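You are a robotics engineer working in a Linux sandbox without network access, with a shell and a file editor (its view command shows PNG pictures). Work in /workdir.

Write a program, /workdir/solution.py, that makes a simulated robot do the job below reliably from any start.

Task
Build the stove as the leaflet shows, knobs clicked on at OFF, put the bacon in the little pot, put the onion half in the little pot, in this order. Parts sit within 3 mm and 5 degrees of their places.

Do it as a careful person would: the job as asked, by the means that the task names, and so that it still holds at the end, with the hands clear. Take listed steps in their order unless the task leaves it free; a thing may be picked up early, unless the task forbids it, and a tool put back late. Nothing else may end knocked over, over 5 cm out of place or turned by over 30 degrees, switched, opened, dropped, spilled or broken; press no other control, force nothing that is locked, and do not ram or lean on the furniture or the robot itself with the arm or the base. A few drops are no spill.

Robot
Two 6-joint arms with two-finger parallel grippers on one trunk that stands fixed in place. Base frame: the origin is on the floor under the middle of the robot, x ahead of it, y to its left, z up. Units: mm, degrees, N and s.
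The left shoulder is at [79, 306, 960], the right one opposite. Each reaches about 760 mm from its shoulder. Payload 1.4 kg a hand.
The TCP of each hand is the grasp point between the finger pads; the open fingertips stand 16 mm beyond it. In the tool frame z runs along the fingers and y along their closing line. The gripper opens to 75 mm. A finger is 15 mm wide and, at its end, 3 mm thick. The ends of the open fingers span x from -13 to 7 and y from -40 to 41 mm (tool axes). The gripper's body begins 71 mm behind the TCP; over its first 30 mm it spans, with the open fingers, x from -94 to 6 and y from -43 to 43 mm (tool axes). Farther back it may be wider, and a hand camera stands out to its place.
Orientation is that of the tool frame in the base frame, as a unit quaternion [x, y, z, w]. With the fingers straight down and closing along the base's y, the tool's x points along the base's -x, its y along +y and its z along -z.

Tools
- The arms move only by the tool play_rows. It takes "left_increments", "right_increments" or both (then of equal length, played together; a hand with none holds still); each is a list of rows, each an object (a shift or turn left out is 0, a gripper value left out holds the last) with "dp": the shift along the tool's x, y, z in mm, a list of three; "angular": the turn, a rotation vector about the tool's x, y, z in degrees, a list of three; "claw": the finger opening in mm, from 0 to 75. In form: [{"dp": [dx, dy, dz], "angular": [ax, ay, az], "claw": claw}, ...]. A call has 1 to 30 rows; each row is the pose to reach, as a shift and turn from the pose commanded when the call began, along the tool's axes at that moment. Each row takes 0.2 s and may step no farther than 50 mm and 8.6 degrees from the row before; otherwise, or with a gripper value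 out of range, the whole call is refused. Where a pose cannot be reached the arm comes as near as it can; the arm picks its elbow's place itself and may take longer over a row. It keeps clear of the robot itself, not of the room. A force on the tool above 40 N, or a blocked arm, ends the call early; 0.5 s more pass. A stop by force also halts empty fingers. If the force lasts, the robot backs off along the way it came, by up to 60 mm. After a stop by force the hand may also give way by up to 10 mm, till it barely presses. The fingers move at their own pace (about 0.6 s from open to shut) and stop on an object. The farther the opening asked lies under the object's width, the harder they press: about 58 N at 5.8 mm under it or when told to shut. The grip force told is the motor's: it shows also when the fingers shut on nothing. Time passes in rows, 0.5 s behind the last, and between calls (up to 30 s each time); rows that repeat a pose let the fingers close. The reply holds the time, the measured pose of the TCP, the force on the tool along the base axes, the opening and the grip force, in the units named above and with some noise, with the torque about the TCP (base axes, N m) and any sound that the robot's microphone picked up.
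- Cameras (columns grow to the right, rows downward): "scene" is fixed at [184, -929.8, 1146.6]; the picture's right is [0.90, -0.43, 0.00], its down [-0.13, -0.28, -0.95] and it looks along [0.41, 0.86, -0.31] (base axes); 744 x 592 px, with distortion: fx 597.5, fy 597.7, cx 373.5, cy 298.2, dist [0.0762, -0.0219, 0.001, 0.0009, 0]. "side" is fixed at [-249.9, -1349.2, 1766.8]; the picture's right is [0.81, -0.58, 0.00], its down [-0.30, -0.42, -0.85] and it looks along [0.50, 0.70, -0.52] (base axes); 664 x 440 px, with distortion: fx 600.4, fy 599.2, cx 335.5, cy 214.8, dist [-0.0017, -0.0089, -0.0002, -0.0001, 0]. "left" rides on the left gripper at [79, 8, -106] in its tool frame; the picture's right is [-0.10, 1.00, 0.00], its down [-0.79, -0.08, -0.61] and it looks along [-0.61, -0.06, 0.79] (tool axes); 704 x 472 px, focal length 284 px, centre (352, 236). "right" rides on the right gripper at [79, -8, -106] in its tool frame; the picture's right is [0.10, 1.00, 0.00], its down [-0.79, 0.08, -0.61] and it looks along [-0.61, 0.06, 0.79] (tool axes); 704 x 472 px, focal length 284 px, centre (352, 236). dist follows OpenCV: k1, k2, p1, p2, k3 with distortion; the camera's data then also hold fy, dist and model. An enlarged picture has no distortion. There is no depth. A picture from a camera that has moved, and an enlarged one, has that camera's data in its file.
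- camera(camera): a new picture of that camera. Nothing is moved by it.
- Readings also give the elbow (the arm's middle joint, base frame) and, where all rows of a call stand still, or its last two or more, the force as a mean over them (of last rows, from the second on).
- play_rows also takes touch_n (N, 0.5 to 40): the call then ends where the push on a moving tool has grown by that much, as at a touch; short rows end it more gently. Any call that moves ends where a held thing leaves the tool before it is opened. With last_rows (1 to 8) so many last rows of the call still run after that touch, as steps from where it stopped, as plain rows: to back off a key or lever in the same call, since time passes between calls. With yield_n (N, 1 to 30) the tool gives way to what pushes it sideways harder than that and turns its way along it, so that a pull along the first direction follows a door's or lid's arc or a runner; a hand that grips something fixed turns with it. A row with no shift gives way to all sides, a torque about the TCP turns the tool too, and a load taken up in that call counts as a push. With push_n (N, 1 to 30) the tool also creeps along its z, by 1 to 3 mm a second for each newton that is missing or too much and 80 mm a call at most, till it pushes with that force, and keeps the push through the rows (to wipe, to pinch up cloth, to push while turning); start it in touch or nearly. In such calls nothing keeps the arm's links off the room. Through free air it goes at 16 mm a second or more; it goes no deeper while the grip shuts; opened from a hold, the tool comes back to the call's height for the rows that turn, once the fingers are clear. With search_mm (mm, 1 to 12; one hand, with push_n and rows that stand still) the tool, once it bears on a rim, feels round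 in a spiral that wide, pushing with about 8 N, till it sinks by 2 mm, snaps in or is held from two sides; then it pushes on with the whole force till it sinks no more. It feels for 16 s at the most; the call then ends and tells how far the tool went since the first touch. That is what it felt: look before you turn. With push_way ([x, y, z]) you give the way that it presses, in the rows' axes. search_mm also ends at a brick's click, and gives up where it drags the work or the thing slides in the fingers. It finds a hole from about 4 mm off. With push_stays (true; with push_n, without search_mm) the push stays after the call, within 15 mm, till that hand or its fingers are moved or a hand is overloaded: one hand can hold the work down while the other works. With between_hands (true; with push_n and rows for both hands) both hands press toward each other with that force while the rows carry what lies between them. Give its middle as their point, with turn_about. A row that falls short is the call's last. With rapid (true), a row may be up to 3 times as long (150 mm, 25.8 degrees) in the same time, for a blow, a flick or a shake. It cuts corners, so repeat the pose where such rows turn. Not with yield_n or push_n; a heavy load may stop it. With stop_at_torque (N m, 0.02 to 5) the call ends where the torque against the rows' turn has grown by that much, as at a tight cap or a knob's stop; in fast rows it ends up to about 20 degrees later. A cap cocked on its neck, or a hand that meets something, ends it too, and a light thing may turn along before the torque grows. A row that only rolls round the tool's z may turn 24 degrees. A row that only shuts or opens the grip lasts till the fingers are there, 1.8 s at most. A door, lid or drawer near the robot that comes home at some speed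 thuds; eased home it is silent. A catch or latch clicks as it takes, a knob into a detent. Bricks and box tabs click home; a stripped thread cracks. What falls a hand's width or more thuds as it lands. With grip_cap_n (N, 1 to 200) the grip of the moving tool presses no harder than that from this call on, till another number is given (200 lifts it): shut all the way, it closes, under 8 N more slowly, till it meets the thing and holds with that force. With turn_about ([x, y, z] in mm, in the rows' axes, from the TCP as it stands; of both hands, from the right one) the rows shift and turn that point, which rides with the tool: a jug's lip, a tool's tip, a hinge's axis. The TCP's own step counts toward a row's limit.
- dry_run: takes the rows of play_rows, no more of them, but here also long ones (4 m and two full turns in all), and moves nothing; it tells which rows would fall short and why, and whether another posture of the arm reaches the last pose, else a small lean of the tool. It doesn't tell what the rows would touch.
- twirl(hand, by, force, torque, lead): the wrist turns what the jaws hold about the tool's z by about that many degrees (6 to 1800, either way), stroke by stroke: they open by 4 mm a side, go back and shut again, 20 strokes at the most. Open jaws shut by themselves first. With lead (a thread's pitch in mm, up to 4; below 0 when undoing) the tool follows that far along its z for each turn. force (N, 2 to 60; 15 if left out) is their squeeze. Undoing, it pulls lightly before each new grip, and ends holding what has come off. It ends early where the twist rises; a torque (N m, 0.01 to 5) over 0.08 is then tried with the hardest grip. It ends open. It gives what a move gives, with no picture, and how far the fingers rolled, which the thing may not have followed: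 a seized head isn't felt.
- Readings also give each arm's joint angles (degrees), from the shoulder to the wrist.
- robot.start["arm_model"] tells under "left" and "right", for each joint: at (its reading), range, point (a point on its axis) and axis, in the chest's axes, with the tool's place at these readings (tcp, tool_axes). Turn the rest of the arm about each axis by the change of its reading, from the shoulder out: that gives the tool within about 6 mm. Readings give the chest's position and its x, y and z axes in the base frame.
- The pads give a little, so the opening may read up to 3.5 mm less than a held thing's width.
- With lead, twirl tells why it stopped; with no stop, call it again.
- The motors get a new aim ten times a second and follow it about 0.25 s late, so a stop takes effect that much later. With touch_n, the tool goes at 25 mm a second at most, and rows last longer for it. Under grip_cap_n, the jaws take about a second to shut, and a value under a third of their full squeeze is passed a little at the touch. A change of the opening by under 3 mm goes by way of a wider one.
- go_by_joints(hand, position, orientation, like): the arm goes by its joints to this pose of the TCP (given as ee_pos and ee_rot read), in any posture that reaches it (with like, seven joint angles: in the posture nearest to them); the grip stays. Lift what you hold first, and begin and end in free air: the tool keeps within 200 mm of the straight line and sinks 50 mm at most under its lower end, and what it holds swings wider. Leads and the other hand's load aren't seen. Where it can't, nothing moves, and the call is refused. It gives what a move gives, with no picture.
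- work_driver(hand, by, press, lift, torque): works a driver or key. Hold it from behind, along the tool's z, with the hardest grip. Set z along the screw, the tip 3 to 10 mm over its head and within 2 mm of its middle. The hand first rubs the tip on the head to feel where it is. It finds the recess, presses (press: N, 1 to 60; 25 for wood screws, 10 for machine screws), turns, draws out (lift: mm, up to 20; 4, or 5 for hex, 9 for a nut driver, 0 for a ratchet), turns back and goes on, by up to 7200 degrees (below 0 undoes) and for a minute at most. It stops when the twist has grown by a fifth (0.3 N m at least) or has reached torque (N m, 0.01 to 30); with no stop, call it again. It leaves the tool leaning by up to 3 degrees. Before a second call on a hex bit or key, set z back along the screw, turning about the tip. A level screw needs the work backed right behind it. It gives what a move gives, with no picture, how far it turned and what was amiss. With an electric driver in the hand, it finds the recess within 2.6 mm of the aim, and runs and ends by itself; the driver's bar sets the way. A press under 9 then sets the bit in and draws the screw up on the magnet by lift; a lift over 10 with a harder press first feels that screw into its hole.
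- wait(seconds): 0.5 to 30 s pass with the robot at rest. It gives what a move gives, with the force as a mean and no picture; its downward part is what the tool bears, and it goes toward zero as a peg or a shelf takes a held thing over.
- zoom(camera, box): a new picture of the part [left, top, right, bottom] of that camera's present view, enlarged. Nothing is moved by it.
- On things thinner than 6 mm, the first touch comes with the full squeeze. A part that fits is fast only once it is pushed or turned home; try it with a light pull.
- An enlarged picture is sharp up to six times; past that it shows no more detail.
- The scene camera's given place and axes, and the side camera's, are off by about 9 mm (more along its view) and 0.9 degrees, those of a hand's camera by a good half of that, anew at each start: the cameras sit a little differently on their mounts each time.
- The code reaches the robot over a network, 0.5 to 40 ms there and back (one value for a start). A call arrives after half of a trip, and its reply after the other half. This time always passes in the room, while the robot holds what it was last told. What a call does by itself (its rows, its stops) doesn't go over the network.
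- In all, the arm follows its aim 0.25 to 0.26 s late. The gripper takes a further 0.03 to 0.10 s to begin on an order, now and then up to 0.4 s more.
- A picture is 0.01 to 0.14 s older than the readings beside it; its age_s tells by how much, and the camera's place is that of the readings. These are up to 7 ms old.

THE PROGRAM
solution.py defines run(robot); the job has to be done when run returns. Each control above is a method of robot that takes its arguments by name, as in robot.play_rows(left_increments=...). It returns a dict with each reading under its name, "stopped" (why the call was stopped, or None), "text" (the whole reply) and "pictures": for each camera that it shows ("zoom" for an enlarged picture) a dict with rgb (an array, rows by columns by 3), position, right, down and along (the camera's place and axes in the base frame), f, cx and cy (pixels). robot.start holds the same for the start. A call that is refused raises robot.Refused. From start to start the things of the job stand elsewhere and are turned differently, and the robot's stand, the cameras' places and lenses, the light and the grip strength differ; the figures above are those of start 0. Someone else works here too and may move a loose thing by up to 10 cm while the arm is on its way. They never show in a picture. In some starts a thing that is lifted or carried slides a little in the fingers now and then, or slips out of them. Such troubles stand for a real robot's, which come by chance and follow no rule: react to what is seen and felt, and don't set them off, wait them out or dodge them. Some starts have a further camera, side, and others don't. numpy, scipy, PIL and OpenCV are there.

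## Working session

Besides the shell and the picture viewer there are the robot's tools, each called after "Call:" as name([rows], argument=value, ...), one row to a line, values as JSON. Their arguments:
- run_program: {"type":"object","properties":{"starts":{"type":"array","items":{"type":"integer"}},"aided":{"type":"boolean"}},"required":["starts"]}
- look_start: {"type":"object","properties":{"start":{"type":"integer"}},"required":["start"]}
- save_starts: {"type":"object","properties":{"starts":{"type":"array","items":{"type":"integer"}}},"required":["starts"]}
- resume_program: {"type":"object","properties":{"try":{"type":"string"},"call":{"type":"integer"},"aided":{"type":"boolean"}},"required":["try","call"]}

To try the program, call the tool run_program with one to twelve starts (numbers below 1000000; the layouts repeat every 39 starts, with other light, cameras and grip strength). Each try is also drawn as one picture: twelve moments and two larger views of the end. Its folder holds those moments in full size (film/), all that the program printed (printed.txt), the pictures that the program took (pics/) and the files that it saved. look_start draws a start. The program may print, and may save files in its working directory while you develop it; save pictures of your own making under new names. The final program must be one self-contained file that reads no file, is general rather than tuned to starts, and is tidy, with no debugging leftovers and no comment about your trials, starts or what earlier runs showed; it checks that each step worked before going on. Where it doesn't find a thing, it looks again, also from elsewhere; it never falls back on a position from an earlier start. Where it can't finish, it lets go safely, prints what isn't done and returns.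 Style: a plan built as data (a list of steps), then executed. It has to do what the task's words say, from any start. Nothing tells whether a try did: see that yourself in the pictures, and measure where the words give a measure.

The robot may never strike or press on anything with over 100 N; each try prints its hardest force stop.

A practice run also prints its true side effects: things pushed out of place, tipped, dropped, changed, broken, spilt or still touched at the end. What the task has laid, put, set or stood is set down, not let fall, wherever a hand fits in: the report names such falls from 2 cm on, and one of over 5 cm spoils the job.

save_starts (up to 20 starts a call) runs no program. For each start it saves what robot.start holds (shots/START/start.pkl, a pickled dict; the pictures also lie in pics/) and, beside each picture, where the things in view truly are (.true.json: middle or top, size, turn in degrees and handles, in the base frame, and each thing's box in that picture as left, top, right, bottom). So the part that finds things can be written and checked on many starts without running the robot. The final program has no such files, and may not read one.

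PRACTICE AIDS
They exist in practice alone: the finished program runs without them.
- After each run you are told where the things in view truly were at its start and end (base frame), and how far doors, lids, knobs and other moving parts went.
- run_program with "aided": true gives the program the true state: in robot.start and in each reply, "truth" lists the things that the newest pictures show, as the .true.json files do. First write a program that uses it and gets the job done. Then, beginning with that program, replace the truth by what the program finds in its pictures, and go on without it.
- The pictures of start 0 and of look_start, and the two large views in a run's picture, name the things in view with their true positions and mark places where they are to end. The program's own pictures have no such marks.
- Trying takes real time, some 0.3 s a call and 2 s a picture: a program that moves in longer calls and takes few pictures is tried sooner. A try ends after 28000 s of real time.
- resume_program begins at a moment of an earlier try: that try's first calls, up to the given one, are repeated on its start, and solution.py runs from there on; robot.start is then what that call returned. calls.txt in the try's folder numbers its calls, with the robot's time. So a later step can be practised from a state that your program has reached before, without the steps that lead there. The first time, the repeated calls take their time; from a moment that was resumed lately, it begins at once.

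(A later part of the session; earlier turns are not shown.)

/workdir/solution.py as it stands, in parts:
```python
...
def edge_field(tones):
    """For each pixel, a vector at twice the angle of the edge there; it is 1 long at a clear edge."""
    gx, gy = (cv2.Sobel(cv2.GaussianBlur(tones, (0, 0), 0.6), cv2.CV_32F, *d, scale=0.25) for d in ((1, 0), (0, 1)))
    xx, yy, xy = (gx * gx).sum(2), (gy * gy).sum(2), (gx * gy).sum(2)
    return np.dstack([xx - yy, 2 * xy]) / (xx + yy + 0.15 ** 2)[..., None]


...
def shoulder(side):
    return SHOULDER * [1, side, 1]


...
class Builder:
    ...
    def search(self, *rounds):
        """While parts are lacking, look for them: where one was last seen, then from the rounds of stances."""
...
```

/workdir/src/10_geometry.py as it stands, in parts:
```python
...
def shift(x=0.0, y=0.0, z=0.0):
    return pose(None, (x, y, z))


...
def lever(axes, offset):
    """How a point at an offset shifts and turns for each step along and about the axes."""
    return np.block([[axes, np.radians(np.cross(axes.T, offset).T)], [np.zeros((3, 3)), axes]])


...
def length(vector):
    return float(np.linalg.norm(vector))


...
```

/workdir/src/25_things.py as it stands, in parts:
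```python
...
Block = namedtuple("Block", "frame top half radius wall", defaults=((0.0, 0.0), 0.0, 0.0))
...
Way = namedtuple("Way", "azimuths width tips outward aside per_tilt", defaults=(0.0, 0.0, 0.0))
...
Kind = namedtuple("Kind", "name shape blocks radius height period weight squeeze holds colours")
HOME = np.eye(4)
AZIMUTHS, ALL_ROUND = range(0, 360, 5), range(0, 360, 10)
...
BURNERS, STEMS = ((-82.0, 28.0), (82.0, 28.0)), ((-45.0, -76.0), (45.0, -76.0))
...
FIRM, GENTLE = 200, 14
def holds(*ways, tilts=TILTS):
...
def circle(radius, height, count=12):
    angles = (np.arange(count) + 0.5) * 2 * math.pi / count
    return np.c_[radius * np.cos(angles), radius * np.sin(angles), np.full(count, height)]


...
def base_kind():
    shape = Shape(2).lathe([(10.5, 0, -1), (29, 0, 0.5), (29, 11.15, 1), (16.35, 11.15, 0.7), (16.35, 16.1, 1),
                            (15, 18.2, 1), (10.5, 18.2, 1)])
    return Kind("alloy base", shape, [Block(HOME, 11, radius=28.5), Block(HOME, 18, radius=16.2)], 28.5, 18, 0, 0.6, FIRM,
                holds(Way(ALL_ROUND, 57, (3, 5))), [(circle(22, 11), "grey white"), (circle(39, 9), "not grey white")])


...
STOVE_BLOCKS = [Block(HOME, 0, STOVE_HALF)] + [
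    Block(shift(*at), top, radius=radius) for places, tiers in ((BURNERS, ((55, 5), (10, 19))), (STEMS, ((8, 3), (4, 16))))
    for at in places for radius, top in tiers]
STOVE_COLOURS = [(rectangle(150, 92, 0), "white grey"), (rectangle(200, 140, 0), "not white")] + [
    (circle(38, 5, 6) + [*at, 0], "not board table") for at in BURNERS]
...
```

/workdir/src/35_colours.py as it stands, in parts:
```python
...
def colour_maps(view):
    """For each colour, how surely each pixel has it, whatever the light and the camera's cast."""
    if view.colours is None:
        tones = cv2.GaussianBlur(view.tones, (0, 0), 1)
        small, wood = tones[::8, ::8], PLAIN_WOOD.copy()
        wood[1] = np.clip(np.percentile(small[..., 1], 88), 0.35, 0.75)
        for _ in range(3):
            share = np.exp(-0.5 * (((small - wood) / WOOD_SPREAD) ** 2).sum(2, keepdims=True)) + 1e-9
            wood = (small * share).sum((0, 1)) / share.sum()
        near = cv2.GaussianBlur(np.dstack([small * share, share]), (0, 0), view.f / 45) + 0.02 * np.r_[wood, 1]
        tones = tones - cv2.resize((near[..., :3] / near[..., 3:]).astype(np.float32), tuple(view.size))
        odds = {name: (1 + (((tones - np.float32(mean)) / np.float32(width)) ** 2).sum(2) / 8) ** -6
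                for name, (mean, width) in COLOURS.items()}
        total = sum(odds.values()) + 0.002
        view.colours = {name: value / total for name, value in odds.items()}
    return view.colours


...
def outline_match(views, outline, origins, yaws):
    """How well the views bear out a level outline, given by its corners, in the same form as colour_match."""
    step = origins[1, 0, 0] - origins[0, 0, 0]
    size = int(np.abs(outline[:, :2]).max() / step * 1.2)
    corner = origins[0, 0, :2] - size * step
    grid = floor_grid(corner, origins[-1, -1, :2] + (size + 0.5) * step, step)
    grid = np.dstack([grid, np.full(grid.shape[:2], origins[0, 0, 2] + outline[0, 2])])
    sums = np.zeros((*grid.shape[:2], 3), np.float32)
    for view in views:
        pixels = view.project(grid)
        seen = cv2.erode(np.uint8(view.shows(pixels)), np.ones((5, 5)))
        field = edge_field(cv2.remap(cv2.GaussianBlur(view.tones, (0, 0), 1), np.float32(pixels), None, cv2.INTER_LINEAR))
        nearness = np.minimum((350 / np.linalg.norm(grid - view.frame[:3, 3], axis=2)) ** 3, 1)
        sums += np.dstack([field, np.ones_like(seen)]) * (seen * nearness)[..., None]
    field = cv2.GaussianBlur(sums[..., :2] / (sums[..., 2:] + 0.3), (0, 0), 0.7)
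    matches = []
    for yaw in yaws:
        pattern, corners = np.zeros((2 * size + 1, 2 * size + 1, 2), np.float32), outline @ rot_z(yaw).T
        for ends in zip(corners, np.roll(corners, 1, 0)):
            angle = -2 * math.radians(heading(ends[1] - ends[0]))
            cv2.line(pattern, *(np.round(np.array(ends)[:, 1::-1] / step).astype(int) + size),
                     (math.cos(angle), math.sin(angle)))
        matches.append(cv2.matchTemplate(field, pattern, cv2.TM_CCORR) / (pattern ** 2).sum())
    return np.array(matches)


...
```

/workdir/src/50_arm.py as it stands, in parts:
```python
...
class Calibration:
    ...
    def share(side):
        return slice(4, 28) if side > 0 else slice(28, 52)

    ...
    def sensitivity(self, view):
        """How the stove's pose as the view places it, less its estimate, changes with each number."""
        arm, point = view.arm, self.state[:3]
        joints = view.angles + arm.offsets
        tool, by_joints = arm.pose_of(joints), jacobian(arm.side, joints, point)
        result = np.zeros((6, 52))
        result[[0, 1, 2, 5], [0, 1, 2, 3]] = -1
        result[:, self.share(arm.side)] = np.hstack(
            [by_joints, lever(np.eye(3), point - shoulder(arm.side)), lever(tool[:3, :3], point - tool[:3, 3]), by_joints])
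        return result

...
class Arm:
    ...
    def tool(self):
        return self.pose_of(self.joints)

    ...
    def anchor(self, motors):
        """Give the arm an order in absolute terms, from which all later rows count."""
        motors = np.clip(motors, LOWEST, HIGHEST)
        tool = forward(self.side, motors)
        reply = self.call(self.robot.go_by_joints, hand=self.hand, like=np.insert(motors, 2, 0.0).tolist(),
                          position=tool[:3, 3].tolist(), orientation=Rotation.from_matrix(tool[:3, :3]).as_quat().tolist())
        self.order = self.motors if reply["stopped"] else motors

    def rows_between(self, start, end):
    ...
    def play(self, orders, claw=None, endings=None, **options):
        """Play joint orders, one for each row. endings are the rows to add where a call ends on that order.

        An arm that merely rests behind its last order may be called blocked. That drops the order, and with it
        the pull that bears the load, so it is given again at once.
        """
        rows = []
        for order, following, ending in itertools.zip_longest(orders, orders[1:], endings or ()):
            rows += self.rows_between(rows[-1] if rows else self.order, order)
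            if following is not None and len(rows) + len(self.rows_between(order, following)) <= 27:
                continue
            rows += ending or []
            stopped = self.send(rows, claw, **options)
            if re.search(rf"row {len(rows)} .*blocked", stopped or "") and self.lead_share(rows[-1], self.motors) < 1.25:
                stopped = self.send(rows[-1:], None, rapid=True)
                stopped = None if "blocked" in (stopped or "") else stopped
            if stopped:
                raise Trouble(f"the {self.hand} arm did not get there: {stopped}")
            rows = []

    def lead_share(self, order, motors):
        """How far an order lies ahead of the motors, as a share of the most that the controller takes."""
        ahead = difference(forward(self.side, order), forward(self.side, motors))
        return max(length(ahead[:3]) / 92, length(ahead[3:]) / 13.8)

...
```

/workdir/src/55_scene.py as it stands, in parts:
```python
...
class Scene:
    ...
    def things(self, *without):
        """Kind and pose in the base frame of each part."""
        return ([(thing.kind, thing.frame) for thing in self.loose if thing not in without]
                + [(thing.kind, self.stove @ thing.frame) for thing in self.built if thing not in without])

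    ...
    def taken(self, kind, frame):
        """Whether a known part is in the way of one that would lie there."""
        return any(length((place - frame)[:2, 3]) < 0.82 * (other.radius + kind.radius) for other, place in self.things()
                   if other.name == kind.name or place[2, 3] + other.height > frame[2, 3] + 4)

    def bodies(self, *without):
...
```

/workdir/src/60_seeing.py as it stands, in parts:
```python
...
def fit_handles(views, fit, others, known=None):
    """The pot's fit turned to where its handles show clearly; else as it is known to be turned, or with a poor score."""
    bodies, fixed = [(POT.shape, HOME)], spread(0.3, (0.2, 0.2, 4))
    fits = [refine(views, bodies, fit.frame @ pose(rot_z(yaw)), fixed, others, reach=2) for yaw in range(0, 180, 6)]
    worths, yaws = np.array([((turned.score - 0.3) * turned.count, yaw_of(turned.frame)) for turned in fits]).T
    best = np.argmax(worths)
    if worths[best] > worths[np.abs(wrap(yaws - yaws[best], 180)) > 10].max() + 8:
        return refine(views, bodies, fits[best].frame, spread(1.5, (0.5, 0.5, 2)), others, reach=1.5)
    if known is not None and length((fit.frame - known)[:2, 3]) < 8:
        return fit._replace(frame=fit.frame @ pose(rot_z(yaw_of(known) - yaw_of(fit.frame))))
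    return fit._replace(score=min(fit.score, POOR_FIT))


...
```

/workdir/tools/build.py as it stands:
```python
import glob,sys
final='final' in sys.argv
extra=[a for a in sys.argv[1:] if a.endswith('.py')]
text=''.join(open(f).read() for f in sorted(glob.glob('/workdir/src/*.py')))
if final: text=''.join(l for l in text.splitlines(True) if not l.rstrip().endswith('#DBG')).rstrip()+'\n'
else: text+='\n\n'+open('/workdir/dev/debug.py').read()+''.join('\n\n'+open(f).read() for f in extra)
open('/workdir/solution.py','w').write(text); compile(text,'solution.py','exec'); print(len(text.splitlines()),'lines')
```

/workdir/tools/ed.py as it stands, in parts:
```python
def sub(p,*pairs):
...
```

```bash
cd /workdir/tools; export OMP_NUM_THREADS=1 OPENBLAS_NUM_THREADS=1; python - <<'E'
from ed import sub
sub('25_things.py',
('''    return Kind("alloy base", shape, [Block(HOME, 11, radius=28.5), Block(HOME, 18, radius=16.2)], 28.5, 18, 0, 0.6, FIRM,
                holds(Way(ALL_ROUND, 57, (3, 5))), [(circle(22, 11), "grey white"), (circle(39, 9), "not grey white")])
''','''    blocks = [Block(HOME, 11, radius=28.5), Block(HOME, 18, radius=16.2)]
    return Kind("alloy base", shape, blocks, 28.5, 18, 0, 0.6, FIRM, holds(Way(ALL_ROUND, 57, (3, 5))),
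                [(circle(22, 11), "grey white"), (circle(39, 9), "not grey white")])
'''),
('''    Block(shift(*at), top, radius=radius) for places, tiers in ((BURNERS, ((55, 5), (10, 19))), (STEMS, ((8, 3), (4, 16))))
''','''    Block(shift(*at), top, radius=radius)
    for places, tiers in ((BURNERS, ((55, 5), (10, 19))), (STEMS, ((8, 3), (4, 16))))
'''))
sub('35_colours.py',
('''        field = edge_field(cv2.remap(cv2.GaussianBlur(view.tones, (0, 0), 1), np.float32(pixels), None, cv2.INTER_LINEAR))
''','''        tones = cv2.GaussianBlur(view.tones, (0, 0), 1)
        field = edge_field(cv2.remap(tones, np.float32(pixels), None, cv2.INTER_LINEAR))
'''))
sub('50_arm.py',
('''        result[:, self.share(arm.side)] = np.hstack(
            [by_joints, lever(np.eye(3), point - shoulder(arm.side)), lever(tool[:3, :3], point - tool[:3, 3]), by_joints])
''','''        by_footing, by_fitting = lever(np.eye(3), point - shoulder(arm.side)), lever(tool[:3, :3], point - tool[:3, 3])
        result[:, self.share(arm.side)] = np.hstack([by_joints, by_footing, by_fitting, by_joints])
'''),
('''                          position=tool[:3, 3].tolist(), orientation=Rotation.from_matrix(tool[:3, :3]).as_quat().tolist())
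''','''                          position=tool[:3, 3].tolist(),
                          orientation=Rotation.from_matrix(tool[:3, :3]).as_quat().tolist())
'''),
('''            if re.search(rf"row {len(rows)} .*blocked", stopped or "") and self.lead_share(rows[-1], self.motors) < 1.25:
''','''            resting = re.search(rf"row {len(rows)} .*blocked", stopped or "")
            if resting and self.lead_share(rows[-1], self.motors) < 1.25:
'''))
sub('55_scene.py',
('''        return any(length((place - frame)[:2, 3]) < 0.82 * (other.radius + kind.radius) for other, place in self.things()
                   if''','''        return any(length((place - frame)[:2, 3]) < 0.82 * (other.radius + kind.radius)
                   for other, place in self.things()
                   if'''))
sub('60_seeing.py',
('''    """The pot's fit turned to where its handles show clearly; else as it is known to be turned, or with a poor score."""''',
'''    """The pot's fit turned to where its handles show clearly; else turned as known before, or with a poor score."""'''))
E
cd ..; python tools/build.py final; awk 'length>120{print FILENAME":"FNR": "$0}' solution.py; cat > tools/unused.py <<'E'
import ast,re,collections
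s=open('/workdir/solution.py').read(); t=ast.parse(s)
words=collections.Counter(re.findall(r'\w+',re.sub(r'""".*?"""|#.*?\n','',s,flags=re.S)))
names=set()
for n in ast.walk(t):
    if isinstance(n,(ast.FunctionDef,ast.ClassDef)): names.add(n.name)
    if isinstance(n,ast.Name) and isinstance(n.ctx,ast.Store): names.add(n.id)
    if isinstance(n,ast.Attribute) and isinstance(n.ctx,ast.Store): names.add(n.attr)
    if isinstance(n,ast.alias): names.add(n.asname or n.name)
print('once:',[n for n in sorted(names) if words[n]<2])
for f in ast.walk(t):
    if isinstance(f,ast.FunctionDef):
        loads={n.id for n in ast.walk(f) if isinstance(n,ast.Name) and isinstance(n.ctx,ast.Load)}
        st={n.id for n in ast.walk(f) if isinstance(n,ast.Name) and isinstance(n.ctx,ast.Store)}|{a.arg for a in f.args.args}
        u=st-loads-{'_','self'}
        if u: print(f.name,'unused',u)
E
python tools/unused.py; cat src/10_geometry.py src/45_gripper.py src/35_colours.py
```

```text
2113 lines
once: ['mount_score', 'on_level', 'run']
colour_match unused {'total'}
# ---------------------------------------------------------------- geometry

UP = np.array([0.0, 0.0, 1.0])


def turn(vector):
    """Rotation matrix of a rotation vector given in degrees."""
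    return cv2.Rodrigues(np.radians(np.asarray(vector, float)))[0]


def rot_x(angle):
    c, s = math.cos(math.radians(angle)), math.sin(math.radians(angle))
    return np.array([[1, 0, 0], [0, c, -s], [0, s, c]])


def rot_y(angle):
    c, s = math.cos(math.radians(angle)), math.sin(math.radians(angle))
    return np.array([[c, 0, s], [0, 1, 0], [-s, 0, c]])


def rot_z(angle):
    c, s = math.cos(math.radians(angle)), math.sin(math.radians(angle))
    return np.array([[c, -s, 0], [s, c, 0], [0, 0, 1]])


def pointing(azimuth, tilt):
    """Tool axes with the fingers down, leant by tilt towards the azimuth and closing across it."""
    return rot_z(azimuth) @ rot_y(180 - tilt)


def turn_of(rotation):
    """Rotation vector, in degrees, of a rotation matrix."""
    return np.degrees(Rotation.from_matrix(rotation).as_rotvec())


def pose(rotation=None, position=None):
    result = np.eye(4)
    if rotation is not None:
        result[:3, :3] = rotation
    if position is not None:
        result[:3, 3] = position
    return result


def shift(x=0.0, y=0.0, z=0.0):
    return pose(None, (x, y, z))


def inverse(frame):
    return pose(frame[:3, :3].T, -frame[:3, :3].T @ frame[:3, 3])


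def carry(frame, points):
    return np.asarray(points, float) @ frame[:3, :3].T + frame[:3, 3]


def nudged(frame, step):
    """The frame shifted by step[:3] and turned about its own origin by step[3:], in the outer axes."""
    return pose(turn(step[3:]) @ frame[:3, :3], frame[:3, 3] + step[:3])


def difference(frame, start):
    """The step that nudged() needs to take start to frame."""
    return np.r_[frame[:3, 3] - start[:3, 3], turn_of(frame[:3, :3] @ start[:3, :3].T)]


def lever(axes, offset):
    """How a point at an offset shifts and turns for each step along and about the axes."""
    return np.block([[axes, np.radians(np.cross(axes.T, offset).T)], [np.zeros((3, 3)), axes]])


def unit(vectors):
    return vectors / np.maximum(np.linalg.norm(vectors, axis=-1, keepdims=True), 1e-9)


def length(vector):
    return float(np.linalg.norm(vector))


def wrap(angle, period=360.0):
    return (angle + period / 2) % period - period / 2


def heading(vector):
    return math.degrees(math.atan2(vector[1], vector[0]))


def yaw_of(frame):
    return heading(frame[:3, 0])


def lean_of(frame):
    return math.degrees(math.acos(min(1.0, max(-1.0, frame[2, 2]))))


# ---------------------------------------------------------------- the gripper

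# A finger's corners in the tool frame, with y counted from its pad.
FINGER_FRONT = np.array([(6, 0, 14.1), (6, 2.6, 14.1), (5.6, 7.6, -11.9), (6.6, 23.5, -52.9)])
FINGER_BACK = np.array([(-6.8, 0, 14.1), (-43.5, 1.7, -28.2), (-95, 0, -53)])
OPEN = 75.0


def on_finger(points, width, side):
    return (np.asarray(points, float) + [0, width / 2, 0]) * [1, side, 1]


def finger_edges(width):
    """The edges of both fingers that the hand's camera sees."""
    shape, facing = Shape(1.5), (1, 0, -1)
    for side in (-1, 1):
        corners = on_finger(np.vstack([FINGER_BACK[1::-1], FINGER_FRONT]), width, side)
        for i in range(5):
            shape.line(corners[i], corners[i + 1], facing, facing, spacing=0.7 if i == 2 else None)
    return shape


def gripper_mask(view, tool, width):
    """The pixels that the hand itself covers."""
    hulls = [[(x, y, z) for x, z in ((8, -61), (8, -100), (-95, -72), (-95, -100)) for y in (-62, 62)]]
    for side in (-1, 1):
        waist = [FINGER_FRONT[2], (6, 0, -12), (-30, 0, -12)]
        hulls.append(on_finger([*FINGER_FRONT[:2], FINGER_BACK[0], *waist], width, side))
        hulls.append(on_finger([*waist, FINGER_FRONT[3], (6, 0, -62), (6, 23, -72), *FINGER_BACK[1:], (-95, 0, -62)],
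                               width, side))
    mask = np.ones(view.rgb.shape[:2], np.uint8)
    for hull in hulls:
        pixels = np.clip(view.project(carry(tool, hull)), -20000, 20000).astype(np.int32)
        cv2.fillConvexPoly(mask, cv2.convexHull(pixels), 0)
    return (cv2.distanceTransform(mask, cv2.DIST_L2, 3) < view.f / 90 + 1).astype(np.uint8)


def camera_mount(picture, nominal, width):
    """The camera's true pose in the tool frame, from where the open fingers show in its picture."""
    view, fingers = View(picture, nominal), [(finger_edges(width), HOME)]
    depths = [pose(None, nominal[:3, 2] * depth) for depth in range(-12, 13, 3)]
    fits = [refine([view], fingers, HOME, spread(5, 0.4), reach=1.5, start=frame)
            for _, frame in slide(view, fingers, depths, 14, grain=0.5, keep=4)]
    best = max(fits, key=lambda fit: fit.score)
    return best.score, inverse(best.frame) @ nominal


def hand_points(width):
    """Rows of point (tool frame) and padding that stand for the hand with its camera."""
    rows = []
    for side, z in itertools.product((-1, 1), (16, 12, 8, *range(3, -54, -7))):
        thickness = np.interp(-z, -FINGER_FRONT[1:, 2], FINGER_FRONT[1:, 1])
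        back = np.interp(-z, (-16, 28, 41, 53), (-6.8, -43.5, -62, -95))
        section = [(x, thickness, z) for x in np.linspace(6, back, 1 + math.ceil((6 - back) / 14))]
        rows += [(*point, 0.0) for point in on_finger([*section, (6, 0, z), (back, 0, z)], width, side)]
    rows += [(x, y, -66, 6) for x in (2, -44, -90) for y in range(-56, 57, 16)]
    rows += [(x, 0, -113, 12) for x in (20, 40, 60)]
    rows += [(87 + x, y, -111 + z, 6) for x, z in ((-16, -2), (16, 2), (2, -16), (-2, 16)) for y in (-19, 0, 19)]
    return np.array(rows + [(-44, 0, z, 40) for z in (-110, -166, -240)] + [(-95, 0, -180, 45)])


# ---------------------------------------------------------------- telling things by their colours

# Tones (brightness, warmth, pinkness) less those of the wood round about, with their spreads.
COLOURS = {
    "board": ((0.1, -0.02, -0.014), (0.35, 0.11, 0.018)),
    "table": ((-0.1, 0.02, 0.014), (0.35, 0.11, 0.018)),
    "black": ((-1.25, -0.45, 0.065), (0.4, 0.12, 0.03)),
    "grey": ((-0.1, -0.4, 0.045), (0.35, 0.1, 0.03)),
    "white": ((0.8, -0.42, 0.04), (0.3, 0.1, 0.035)),
    "cream": ((0.2, -0.2, -0.03), (0.4, 0.08, 0.025)),
    "brass": ((-0.45, 0.52, -0.22), (0.45, 0.2, 0.07)),
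    "red": ((-0.6, 0.2, 0.25), (0.45, 0.2, 0.09)),
    "brown": ((-1.0, -0.2, 0.125), (0.35, 0.11, 0.03)),
}
PLAIN_WOOD, WOOD_SPREAD = np.float32([8.5, 0.5, -0.09]), np.float32([0.7, 0.085, 0.035])


def colour_maps(view):
    """For each colour, how surely each pixel has it, whatever the light and the camera's cast."""
    if view.colours is None:
        tones = cv2.GaussianBlur(view.tones, (0, 0), 1)
        small, wood = tones[::8, ::8], PLAIN_WOOD.copy()
        wood[1] = np.clip(np.percentile(small[..., 1], 88), 0.35, 0.75)
        for _ in range(3):
            share = np.exp(-0.5 * (((small - wood) / WOOD_SPREAD) ** 2).sum(2, keepdims=True)) + 1e-9
            wood = (small * share).sum((0, 1)) / share.sum()
        near = cv2.GaussianBlur(np.dstack([small * share, share]), (0, 0), view.f / 45) + 0.02 * np.r_[wood, 1]
        tones = tones - cv2.resize((near[..., :3] / near[..., 3:]).astype(np.float32), tuple(view.size))
        odds = {name: (1 + (((tones - np.float32(mean)) / np.float32(width)) ** 2).sum(2) / 8) ** -6
                for name, (mean, width) in COLOURS.items()}
        total = sum(odds.values()) + 0.002
        view.colours = {name: value / total for name, value in odds.items()}
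    return view.colours


def colour_match(views, probes, origins, yaws):
    """How well the views bear out a thing, from 0 to 1, by yaw and by the rows and columns of its origins.

    probes lists (points, colours); colours that begin with "not" are to be absent.
    """
    match = np.ones((len(yaws), *origins.shape[:2]))
    for points, colours in probes:
        sums = np.zeros((*match.shape, 2))
        for view in views:
            free = np.float32(view.blind == 0)
            share = sum(colour_maps(view)[name] for name in colours.split() if name != "not")
            image = np.dstack([free * (1 - share if colours.startswith("not") else share), free])
            local = carry(inverse(view.frame), origins).astype(np.float32)[:, :, None]
            nearness = np.minimum((300 / np.linalg.norm(local, axis=3)) ** 3, 1.5)
            for total, yaw in zip(sums, yaws):
                pixels = view.pixels(local + np.float32(points @ rot_z(yaw).T @ view.frame[:3, :3]))
                samples = cv2.remap(image, np.float32(pixels).reshape(len(origins), -1, 2), None, cv2.INTER_NEAREST)
                total += samples.reshape(pixels.shape).mean(2) * nearness
        match *= (sums[..., 0] + 0.003) / (sums[..., 1] + 0.03)
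    return match


def floor_grid(low, high, step):
    """Points of a grid between two corners, as rows by columns by (x, y)."""
    return np.dstack(np.meshgrid(*[np.arange(a, b, step) for a, b in zip(low, high)], indexing="ij"))


def outline_match(views, outline, origins, yaws):
    """How well the views bear out a level outline, given by its corners, in the same form as colour_match."""
    step = origins[1, 0, 0] - origins[0, 0, 0]
    size = int(np.abs(outline[:, :2]).max() / step * 1.2)
    corner = origins[0, 0, :2] - size * step
    grid = floor_grid(corner, origins[-1, -1, :2] + (size + 0.5) * step, step)
    grid = np.dstack([grid, np.full(grid.shape[:2], origins[0, 0, 2] + outline[0, 2])])
    sums = np.zeros((*grid.shape[:2], 3), np.float32)
    for view in views:
        pixels = view.project(grid)
        seen = cv2.erode(np.uint8(view.shows(pixels)), np.ones((5, 5)))
        tones = cv2.GaussianBlur(view.tones, (0, 0), 1)
        field = edge_field(cv2.remap(tones, np.float32(pixels), None, cv2.INTER_LINEAR))
        nearness = np.minimum((350 / np.linalg.norm(grid - view.frame[:3, 3], axis=2)) ** 3, 1)
        sums += np.dstack([field, np.ones_like(seen)]) * (seen * nearness)[..., None]
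    field = cv2.GaussianBlur(sums[..., :2] / (sums[..., 2:] + 0.3), (0, 0), 0.7)
    matches = []
    for yaw in yaws:
        pattern, corners = np.zeros((2 * size + 1, 2 * size + 1, 2), np.float32), outline @ rot_z(yaw).T
        for ends in zip(corners, np.roll(corners, 1, 0)):
            angle = -2 * math.radians(heading(ends[1] - ends[0]))
            cv2.line(pattern, *(np.round(np.array(ends)[:, 1::-1] / step).astype(int) + size),
                     (math.cos(angle), math.sin(angle)))
        matches.append(cv2.matchTemplate(field, pattern, cv2.TM_CCORR) / (pattern ** 2).sum())
    return np.array(matches)


def likely_places(matches, origins, yaws, keep):
    """The best few (match, pose) for a thing, from its matches on a grid of origins."""
    tops = np.argwhere(matches >= maximum_filter(matches, (3, 7, 7), mode=("wrap", "nearest", "nearest")))
    tops = tops[np.argsort(-matches[tuple(tops.T)])[:keep]]
    return [(matches[k, i, j], pose(rot_z(yaws[k]), origins[i, j])) for k, i, j in tops]
```

```bash
cd /workdir && ls && ls src tools dev && wc -l src/* && grep -n "on_level\|mount_score\|camera_mount" -r src dev tools | head -30
```

```text
dev
pics
runs
shots
solution.py
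src
start0
tools
view
dev:
__pycache__
armerr.pkl
ba.py
debug.py
exp.py
finger.pkl
kin.py
load.py
par1.pkl
par2.pkl
par3.pkl
shapes0.py
t2.py
t_arm.py
t_ba.py
t_ba2.py
t_ba3.py
t_bac.py
t_band.py
t_bias.py
t_blk2.py
t_blk3.py
t_block.py
t_board.py
t_cal2.py
t_calls.py
t_cand.py
t_check.py
t_col.py
t_col2.py
t_dry.py
t_find.py
t_fing.py
t_fit.py
t_fits.py
t_follow.py
t_gamma.py
t_hand.py
t_inhand.py
t_j3.py
t_lead.py
t_nom.py
t_plan.py
t_pot.py
t_pot2.py
t_pot3.py
t_potbias.py
t_potchk.py
t_potchk2.py
t_potchk3.py
t_potchk4.py
t_reg.py
t_reg2.py
t_show.py
t_still.py
t_survey.py
t_sv.py
t_trans.py
t_view.py
t_x.py
t_yaw.py
x_dry.py
x_fine.py
x_probe.py
x_survey.py

src:
00_head.py
10_geometry.py
20_shapes_core.py
25_things.py
30_vision_core.py
35_colours.py
40_kinematics.py
45_gripper.py
50_arm.py
55_scene.py
60_seeing.py
70_planning.py
80_actions.py
90_run.py

tools:
acc.py
build.py
dbg.sh
ed.py
land.py
lay.py
mont.py
plot.py
potacc.py
stat.py
unused.py
    13 src/00_head.py
    95 src/10_geometry.py
   134 src/20_shapes_core.py
   164 src/25_things.py
   190 src/30_vision_core.py
    94 src/35_colours.py
    79 src/40_kinematics.py
    61 src/45_gripper.py
   334 src/50_arm.py
   149 src/55_scene.py
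   171 src/60_seeing.py
   132 src/70_planning.py
   487 src/80_actions.py
    33 src/90_run.py
  2136 total
src/30_vision_core.py:30:    def on_level(self, pixels, height):
src/45_gripper.py:38:def camera_mount(picture, nominal, width):
src/50_arm.py:94:        self.mount_score, self.mount = camera_mount(picture, self.nominal_mount, self.width)
dev/t_col.py:6:    pts=view.on_level(grid,745)
dev/t_survey.py:10:    print(run,[(a.mount_score,difference(a.mount,a.nominal_mount)) for a in arms.values()])
dev/t_cal2.py:6:    for a in (V[0].arm,V[-1].arm): print(a.hand,a.mount_score,difference(a.mount,a.nominal_mount))
```

```bash
cd /workdir && cat src/00_head.py src/10_geometry.py src/20_shapes_core.py src/25_things.py
```

```text
"""Build the table stove as its leaflet shows, then put the bacon and the onion half in the little pot."""

import itertools
import math
import re
from collections import Counter, namedtuple

import cv2
import numpy as np
from scipy.ndimage import maximum_filter
from scipy.spatial.transform import Rotation


# ---------------------------------------------------------------- geometry

UP = np.array([0.0, 0.0, 1.0])


def turn(vector):
    """Rotation matrix of a rotation vector given in degrees."""
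    return cv2.Rodrigues(np.radians(np.asarray(vector, float)))[0]


def rot_x(angle):
    c, s = math.cos(math.radians(angle)), math.sin(math.radians(angle))
    return np.array([[1, 0, 0], [0, c, -s], [0, s, c]])


def rot_y(angle):
    c, s = math.cos(math.radians(angle)), math.sin(math.radians(angle))
    return np.array([[c, 0, s], [0, 1, 0], [-s, 0, c]])


def rot_z(angle):
    c, s = math.cos(math.radians(angle)), math.sin(math.radians(angle))
    return np.array([[c, -s, 0], [s, c, 0], [0, 0, 1]])


def pointing(azimuth, tilt):
    """Tool axes with the fingers down, leant by tilt towards the azimuth and closing across it."""
    return rot_z(azimuth) @ rot_y(180 - tilt)


def turn_of(rotation):
    """Rotation vector, in degrees, of a rotation matrix."""
    return np.degrees(Rotation.from_matrix(rotation).as_rotvec())


def pose(rotation=None, position=None):
    result = np.eye(4)
    if rotation is not None:
        result[:3, :3] = rotation
    if position is not None:
        result[:3, 3] = position
    return result


def shift(x=0.0, y=0.0, z=0.0):
    return pose(None, (x, y, z))


def inverse(frame):
    return pose(frame[:3, :3].T, -frame[:3, :3].T @ frame[:3, 3])


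def carry(frame, points):
    return np.asarray(points, float) @ frame[:3, :3].T + frame[:3, 3]


def nudged(frame, step):
    """The frame shifted by step[:3] and turned about its own origin by step[3:], in the outer axes."""
    return pose(turn(step[3:]) @ frame[:3, :3], frame[:3, 3] + step[:3])


def difference(frame, start):
    """The step that nudged() needs to take start to frame."""
    return np.r_[frame[:3, 3] - start[:3, 3], turn_of(frame[:3, :3] @ start[:3, :3].T)]


def lever(axes, offset):
    """How a point at an offset shifts and turns for each step along and about the axes."""
    return np.block([[axes, np.radians(np.cross(axes.T, offset).T)], [np.zeros((3, 3)), axes]])


def unit(vectors):
    return vectors / np.maximum(np.linalg.norm(vectors, axis=-1, keepdims=True), 1e-9)


def length(vector):
    return float(np.linalg.norm(vector))


def wrap(angle, period=360.0):
    return (angle + period / 2) % period - period / 2


def heading(vector):
    return math.degrees(math.atan2(vector[1], vector[0]))


def yaw_of(frame):
    return heading(frame[:3, 0])


def lean_of(frame):
    return math.degrees(math.acos(min(1.0, max(-1.0, frame[2, 2]))))


# ---------------------------------------------------------------- shapes

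class Shape:
    """A rigid thing in its own frame: the edges that a camera sees, and the solids that hide them.

    An edge sample is a row of: point, tangent, the normals of its two faces, the radius by which it
    is rounded, and its weight as a crease (an outline has the weight 1).
    """

    def __init__(self, spacing):
        self.spacing = spacing
        self.edges = np.zeros((0, 14))
        self.cones = []
        self.solids = []

    def add_edges(self, *columns):
        count = len(columns[0])
        parts = [np.broadcast_to(c, (count, 3)) for c in columns[:4]]
        parts += [np.full((count, 1), float(c)) for c in columns[4:]]
        self.edges = np.vstack([self.edges, np.hstack(parts)])

    def line(self, a, b, normal, other, radius=0.0, crease=1.0, spacing=None):
        a, b = np.asarray(a, float), np.asarray(b, float)
        count = max(1, round(length(b - a) / (spacing or self.spacing)))
        points = a + (np.arange(count)[:, None] + 0.5) / count * (b - a)
        self.add_edges(points, unit(b - a), normal, other, radius, crease)

    def lathe(self, profile, at=(0, 0, 0), spacing=None):
        """A solid of revolution. Its profile is a closed loop of (radius, height, crease weight) that runs
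        outward along the underside, up the outside and inward over the top."""
        at, spacing = np.asarray(at, float), spacing or self.spacing
        loop = np.array(profile, float)
        along = np.roll(loop[:, :2], -1, 0) - loop[:, :2]
        normals = unit(along[:, ::-1] * [1, -1])
        for i, (radius, height, crease) in enumerate(loop):
            if radius > 0 and crease >= 0:
                count = 4 * max(3, round(radius * math.pi / 2 / spacing))
                angle = (np.arange(count) + 0.5) * 2 * math.pi / count
                out = np.c_[np.cos(angle), np.sin(angle), np.zeros(count)]
                faces = [n[0] * out + n[1] * UP for n in (normals[i - 1], normals[i])]
                self.add_edges(at + radius * out + height * UP, np.cross(UP, out), *faces, 0.0, crease)
            if normals[i, 0] > 0.3 and length(along[i]) > 0.6 * spacing:
                self.cones.append((at, loop[i, :2], along[i], normals[i], round(length(along[i]) / spacing)))
        low, size = loop[:, 1].min(), np.array([loop[:, 0].max(), np.ptp(loop[:, 1])])
        mask = np.zeros((int(size[1] * 4) + 5, int(size[0] * 4) + 3), np.uint8)
        cv2.fillPoly(mask, [np.round((loop[:, :2] - [0, low - 0.5]) * 4).astype(np.int32)], 1)
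        inside = cv2.distanceTransform(mask, cv2.DIST_L2, 3) > 2.2

        def hides(points, eye):
            rays = unit(eye - points)
            middle, reach = at + (low + size[1] / 2) * UP, math.hypot(size[0], size[1] / 2)
            nearest = ((middle - points) * rays).sum(1)
            half = reach ** 2 - ((middle - points) ** 2).sum(1) + nearest ** 2
            hit = np.flatnonzero((half > 0) & (nearest + reach > 0))
            half = np.sqrt(half[hit])
            first, last = np.maximum(nearest[hit] - half, 0.8), np.maximum(nearest[hit] + half, 0.8)
            steps = first[:, None] + (last - first)[:, None] * np.linspace(0, 1, 48) ** 1.3
            probe = points[hit, None] + rays[hit, None] * steps[..., None] - at
            col = np.minimum(np.hypot(probe[..., 0], probe[..., 1]) * 4 + 0.5, mask.shape[1] - 1)
            row = np.clip((probe[..., 2] - low + 0.5) * 4 + 0.5, 0, mask.shape[0] - 1)
            hidden = np.zeros(len(points), bool)
            hidden[hit] = inside[row.astype(int), col.astype(int)].any(1)
            return hidden

        self.solids.append(hides)
        return self

    def prism(self, outline, low, high, frame=np.eye(4), radius=0.0, crease=1.0, foot=True):
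        """A convex outline (counter-clockwise, in the frame's x and y) drawn out from low to high."""
        outline = np.array(outline, float)
        sides = unit((np.roll(outline, -1, 0) - outline)[:, ::-1] * [1, -1])
        before = np.roll(sides, 1, 0)
        core = outline - radius * (sides + before) / (1 + (sides * before).sum(1, keepdims=True))
        rotation = frame[:3, :3]
        normals, axis = np.c_[sides, np.zeros(len(sides))] @ rotation.T, rotation[:, 2]
        bottom, top = (carry(frame, np.c_[core, np.full(len(core), z)]) for z in (low + radius, high - radius))
        for i in range(len(core)):
            self.line(bottom[i], top[i], normals[i - 1], normals[i], radius, crease)
            self.line(top[i - 1], top[i], normals[i - 1], axis, radius, crease)
            if foot:
                self.line(bottom[i - 1], bottom[i], normals[i - 1], -axis, radius, crease)
        planes = np.vstack([normals, axis, -axis])
        offsets = (planes * np.vstack([top, top[0], bottom[0]])).sum(1) + 0.6 * radius - 0.3
        self.solids.append(convex_solid(planes, offsets))
        return self

    def box(self, x, y, z, **more):
        return self.prism([(x[0], y[0]), (x[1], y[0]), (x[1], y[1]), (x[0], y[1])], *z, **more)

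    def hides(self, points, eye):
        hidden = np.zeros(len(points), bool)
        for solid in self.solids:
            hidden |= solid(points, eye)
        return hidden

    def contour(self, eye):
        """Points, tangents and weights of the edges in sight from the eye, and for outlines the way out."""
        e = self.edges
        sight = unit(eye - e[:, :3])
        less, more = np.sort([(e[:, 6:9] * sight).sum(1), (e[:, 9:12] * sight).sum(1)], 0)
        between, across = unit(e[:, 6:9] + e[:, 9:12]), np.cross(e[:, 3:6], sight)
        weights = np.where(less > 0, e[:, 13] * np.minimum(more / 0.55, 1) ** 2, more > 0)
        weights *= np.minimum(1.3 * np.linalg.norm(across, axis=1), 1)
        across = unit(across) * np.sign((across * between).sum(1, keepdims=True))
        outline = less[:, None] <= 0
        points = e[:, :3] + e[:, 12:13] * np.where(outline, across, between)
        rows = [np.c_[points, e[:, 3:6], across * outline, weights]]
        for at, start, along, normal, count in self.cones:
            x, y, z = eye - at
            cosine = (start[0] - normal[1] * (z - start[1]) / normal[0]) / max(math.hypot(x, y), 1e-6)
            if abs(cosine) < 1:
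                steps = start + (np.arange(count)[:, None] + 0.5) / count * along
                for side in (-1, 1):
                    angle = math.atan2(y, x) + side * math.acos(cosine)
                    basis = np.array([[math.cos(angle), math.sin(angle), 0], UP])
                    rest = np.r_[unit(along) @ basis, normal @ basis, 1.0]
                    rows.append(np.c_[at + steps @ basis, np.tile(rest, (count, 1))])
        rows = np.vstack(rows)
        rows = rows[rows[:, 9] > 0]
        return rows[~self.hides(rows[:, :3], eye)]


def convex_solid(planes, offsets):
    """The test whether the solid planes @ p <= offsets lies between points and an eye."""
    def hides(points, eye):
        room = offsets - points @ planes.T
        rate = (eye - points) @ planes.T
        meet = room / np.where(np.abs(rate) < 1e-9, 1e-9, rate)
        enters = np.where(rate < 0, meet, 0.0).max(1).clip(0)
        leaves = np.where(rate >= 0, meet, 1.0).min(1).clip(None, 1)
        return enters < leaves
    return hides


# ---------------------------------------------------------------- the things of the job

# What the hand has to keep clear of: a rounded rectangle (or only its wall), solid from its top downward.
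Block = namedtuple("Block", "frame top half radius wall", defaults=((0.0, 0.0), 0.0, 0.0))

# A way to hold a part: at which azimuths, how wide it is there, how high the fingertips stand on it, where the
# pads lie along and across the tool's azimuth, and how much farther along it for each degree of tilt.
Way = namedtuple("Way", "azimuths width tips outward aside per_tilt", defaults=(0.0, 0.0, 0.0))

# All tool poses round a part and their costs, by azimuth and variant, with each variant's width.
Holds = namedtuple("Holds", "poses costs widths")

# A kind of part. Its frame lies in the middle of its underside, and it looks the same after a turn by
# period (0 if round). Its weight and the squeeze that it bears are in N.
Kind = namedtuple("Kind", "name shape blocks radius height period weight squeeze holds colours")

HOME = np.eye(4)
AZIMUTHS, ALL_ROUND = range(0, 360, 5), range(0, 360, 10)
TILTS = (-45, -36, -27, -19, -10, 0, 8, 16, 22, 28, 33, 37, 41, 44, 47, 50, 53)
STOVE_HEIGHT, STOVE_HALF = 52.0, (165.0, 105.0)
BURNERS, STEMS = ((-82.0, 28.0), (82.0, 28.0)), ((-45.0, -76.0), (45.0, -76.0))
BOARD_HALF, BOARD_HEIGHT, BOARD_WALL = (160.0, 130.0), 9.0, (10.0, 39.0)
POT_FLOOR, POT_FLOOR_RADIUS = 4.0, 55.8
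FIRM, GENTLE = 200, 14


def holds(*ways, tilts=TILTS):
    poses, costs, widths = [], [], []
    for way, tilt in itertools.product(ways, tilts):
        for rank, tip in enumerate(way.tips):
            axes = pointing(0, tilt)
            height = tip + 5.5 * math.cos(math.radians(tilt)) + 6.0 * abs(math.sin(math.radians(tilt)))
            tool = pose(axes, [way.outward + way.per_tilt * tilt, way.aside, height] - 10.5 * axes[:, 2])
            poses.append([pose(rot_z(azimuth)) @ tool for azimuth in AZIMUTHS])
            costs.append(np.where(np.isin(AZIMUTHS, way.azimuths), 2.0 * rank + ((tilt - 10) / 22) ** 2, np.inf))
            widths.append(way.width)
    return Holds(np.swapaxes(poses, 0, 1), np.transpose(costs), np.array(widths))


def circle(radius, height, count=12):
    angles = (np.arange(count) + 0.5) * 2 * math.pi / count
    return np.c_[radius * np.cos(angles), radius * np.sin(angles), np.full(count, height)]


def rectangle(x, y, height):
    """Points along the sides of a rectangle of these half lengths."""
    marks = np.linspace(-0.85, 0.85, 5)
    return np.array([(a * x, b * y, height) for k in marks for end in (-1, 1) for a, b in ((k, end), (end, k))])


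def stove_shape():
    shape = Shape(5).box((-165, 165), (-104.8, 104.8), (-45, 0), radius=4, crease=0, foot=False)
    for x, y in BURNERS:
        shape.lathe([(0, 0, -1), (54.9, 0, 0.5), (54.9, 3.6, 0.3), (53.1, 4.9, 0), (0, 4.9, -1)], (x, y, 0), 3)
        shape.lathe([(0, 4.9, -1), (9.9, 4.9, 0), (9.9, 17, 0.5), (7.2, 19.2, 1), (0, 19.2, -1)], (x, y, 0), 1.5)
    for x, y in STEMS:
        shape.lathe([(0, 0, -1), (7.9, 0, 1), (7.9, 3, 1), (2.9, 3, -1), (2.9, 14.9, 0), (2, 16, 0), (0, 16, -1)],
                    (x, y, 0), 1.5)
    return shape


def board_shape():
    (x, y), (thickness, height) = BOARD_HALF, BOARD_WALL
    return Shape(6).box((-x, x), (-y, y), (0, BOARD_HEIGHT)).box((x - thickness, x), (-y, y), (0, height), foot=False)


def knob_kind():
    shape = Shape(1.5).lathe([(0, 0, -1), (15.9, 0, 1), (15.9, 13.3, 0.5), (14.6, 15.7, 0.5), (0, 15.7, -1)])
    shape.box((-4.1, 4.1), (-15.2, 15.2), (13.7, 26.6), radius=1.2, crease=0.2, foot=False)
    pointer = [(-1.5, 2, 26.6), (1.5, 2, 26.6), (1.5, 14.3, 26.6), (-1.5, 14.3, 26.6)]
    for i in range(4):
        shape.line(pointer[i - 1], pointer[i], UP, UP, crease=2, spacing=1)
    return Kind("knob", shape, [Block(HOME, 27, radius=16)], 16, 27, 360, 0.2, FIRM, holds(Way(ALL_ROUND, 32, (4, 7))),
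                [(circle(10, 13), "black brown"), (circle(27, 12), "not black")])


def base_kind():
    shape = Shape(2).lathe([(10.5, 0, -1), (29, 0, 0.5), (29, 11.15, 1), (16.35, 11.15, 0.7), (16.35, 16.1, 1),
                            (15, 18.2, 1), (10.5, 18.2, 1)])
    blocks = [Block(HOME, 11, radius=28.5), Block(HOME, 18, radius=16.2)]
    return Kind("alloy base", shape, blocks, 28.5, 18, 0, 0.6, FIRM, holds(Way(ALL_ROUND, 57, (3, 5))),
                [(circle(22, 11), "grey white"), (circle(39, 9), "not grey white")])


def ring_kind():
    shape = Shape(2).lathe([(17.3, 0, 0.5), (26.1, 0, 0.5), (26.1, 10.5, 0.5), (25.65, 11.25, 0.5), (18.15, 11.25, 1),
                            (17.3, 10.1, 1)])
    return Kind("brass ring", shape, [Block(HOME, 12, radius=25.5)], 25.5, 12, 0, 0.8, FIRM,
                holds(Way(ALL_ROUND, 51, (3, 5))), [(circle(21, 9), "brass"), (circle(36, 8), "not brass")])


def cover_kind():
    shape = Shape(2).lathe([(0, 0, -1), (15, 0, 0), (15, 5.1, -1), (27.8, 5.1, 1), (27.8, 12.5, 0.5), (0, 14, -1)])
    return Kind("black cover", shape, [Block(HOME, 14, radius=28)], 28, 14, 0, 1.0, FIRM,
                holds(Way(ALL_ROUND, 56, (3, 5))), [(circle(21, 12), "black grey"), (circle(39, 10), "not black grey")])


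def support_kind():
    shape, blocks = Shape(3).lathe([(56.6, 0, 0), (63.4, 0, 0), (63.4, 6.6, 0.2), (56.6, 6.6, 0.2)]), []
    diagonals = (45, 135, 225, 315)
    for angle in diagonals:
        upright = pose(rot_z(angle) @ rot_x(90))
        shape.prism([(56.9, 6.6), (62.9, 6.6), (62.9, 49.4), (56.9, 49.4)], -3.2, 3.2, upright, 0.5, 0)
        shape.prism([(31.3, 42.5), (57.9, 33.3), (57.9, 49.4), (31.3, 49.4)], -3.2, 3.2, upright, 0.5, 0)
        blocks.append(Block(pose(rot_z(angle)) @ shift(46.4), 50, (15.6, 3.2)))
    blocks.append(Block(HOME, 7, radius=59.1, wall=3.4))
    return Kind("pan support", shape, blocks, 62.5, 50, 90, 2.0, FIRM,
                holds(Way(diagonals, 6.4, (31,), outward=-53), Way(diagonals, 6.4, (31,), outward=50)),
                [(circle(59, 4, 24), "black brown"), (circle(74, 4), "not black"), (circle(42, 4), "not black")])


def pot_kind():
    shape = Shape(2).lathe([(0, 0, -1), (53.2, 0, 0), (60, 12.6, 0), (60.2, 53.2, -1), (61.2, 53.7, 0), (61.2, 55.7, 0),
                            (60.2, 56.2, 0), (58.4, 55.2, 1.5), (56.7, 4, -1), (0, 4, -1)], spacing=4)
    blocks = [Block(HOME, 57, radius=59, wall=3.5), Block(HOME, POT_FLOOR, radius=59)]
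    for angle in (0, 180):
        shape.box((58.6, 77.8), (-17.5, 17.5), (42.6, 50.5), frame=pose(rot_z(angle)), radius=2, crease=0)
        blocks.append(Block(pose(rot_z(angle)) @ shift(69), 50.5, (9, 17.4)))
    off_handles = [azimuth for azimuth in AZIMUTHS if abs(wrap(azimuth, 180)) <= 50]
    return Kind("little pot", shape, blocks, 61, 56, 180, 5.5, FIRM,
                holds(*[Way(off_handles, 3.5, (39,), -3.6, aside, 0.17) for aside in (-59.3, 59.3)], tilts=TILTS[4:]),
                [(circle(46, 54), "cream board grey"), (circle(59, 25, 24), "red")])


def bacon_kind(lying):
    """The piece of bacon, lying as this rotation turns it."""
    x, y, height = np.abs(lying @ [38, 30, 27])
    shape = Shape(1.5)
    for layer in ((-13.2, 0.0), (0.0, 7.3), (7.3, 13.2)):
        shape.box((-18.6, 18.6), (-14.7, 14.7), layer, frame=pose(lying, UP * height / 2), radius=1.0, crease=0.4)
    tips = (height / 2 - 5, height - 11)
    return Kind("bacon", shape, [Block(HOME, height, (x / 2, y / 2))], math.hypot(x, y) / 2, height,
                180 if lying[2, 2] > 0.5 else 360, 0.3, GENTLE, holds(Way((0, 180), y, tips), Way((90, 270), x, tips)),
                [(circle(10, 22), "brown red black grey"), (circle(36, 14), "not brown red black grey")])


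def onion_kind():
    dome = [(22 * math.cos(a), 4.5 + 23.7 * math.sin(a), 0) for a in np.radians(range(0, 90, 12))]
    shape = Shape(2).lathe([(0, 0, -1), (21, 0, 1), *dome, (3.5, 28.2, 1), (0, 28.2, -1)])
    return Kind("onion half", shape, [Block(HOME, 28, radius=22)], 22, 28, 0, 0.3, GENTLE,
                holds(Way(ALL_ROUND, 44, (2.5, 4.5))),
                [(circle(13, 15), "white cream grey"), (circle(33, 12), "not white cream grey")])


STOVE, BOARD = stove_shape(), board_shape()
STOVE_BLOCKS = [Block(HOME, 0, STOVE_HALF)] + [
    Block(shift(*at), top, radius=radius)
    for places, tiers in ((BURNERS, ((55, 5), (10, 19))), (STEMS, ((8, 3), (4, 16))))
    for at in places for radius, top in tiers]
STOVE_COLOURS = [(rectangle(150, 92, 0), "white grey"), (rectangle(200, 140, 0), "not white")] + [
    (circle(38, 5, 6) + [*at, 0], "not board table") for at in BURNERS]
BOARD_BLOCKS = [Block(HOME, BOARD_HEIGHT, BOARD_HALF),
                Block(shift(BOARD_HALF[0] - BOARD_WALL[0] / 2), BOARD_WALL[1], (BOARD_WALL[0] / 2, BOARD_HALF[1]))]
BOARD_OUTLINE = np.array([(1, 1, 1), (-1, 1, 1), (-1, -1, 1), (1, -1, 1)]) * (*BOARD_HALF, BOARD_HEIGHT)
KNOB, BASE, RING, COVER, SUPPORT, POT, ONION = (
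    make() for make in (knob_kind, base_kind, ring_kind, cover_kind, support_kind, pot_kind, onion_kind))
BACON, BACON_ON_SIDE, BACON_ON_END = (bacon_kind(lying) for lying in (np.eye(3), rot_x(90), rot_y(90)))
FOOD = (BACON.name, ONION.name)

# The parts on the table, each with its ways of lying and its number, the easiest to tell first.
PARTS = (((POT,), 1), ((RING,), 2), ((SUPPORT,), 2), ((BASE,), 2), ((COVER,), 2), ((KNOB,), 2), ((ONION,), 1),
         ((BACON, BACON_ON_SIDE, BACON_ON_END), 1))
```

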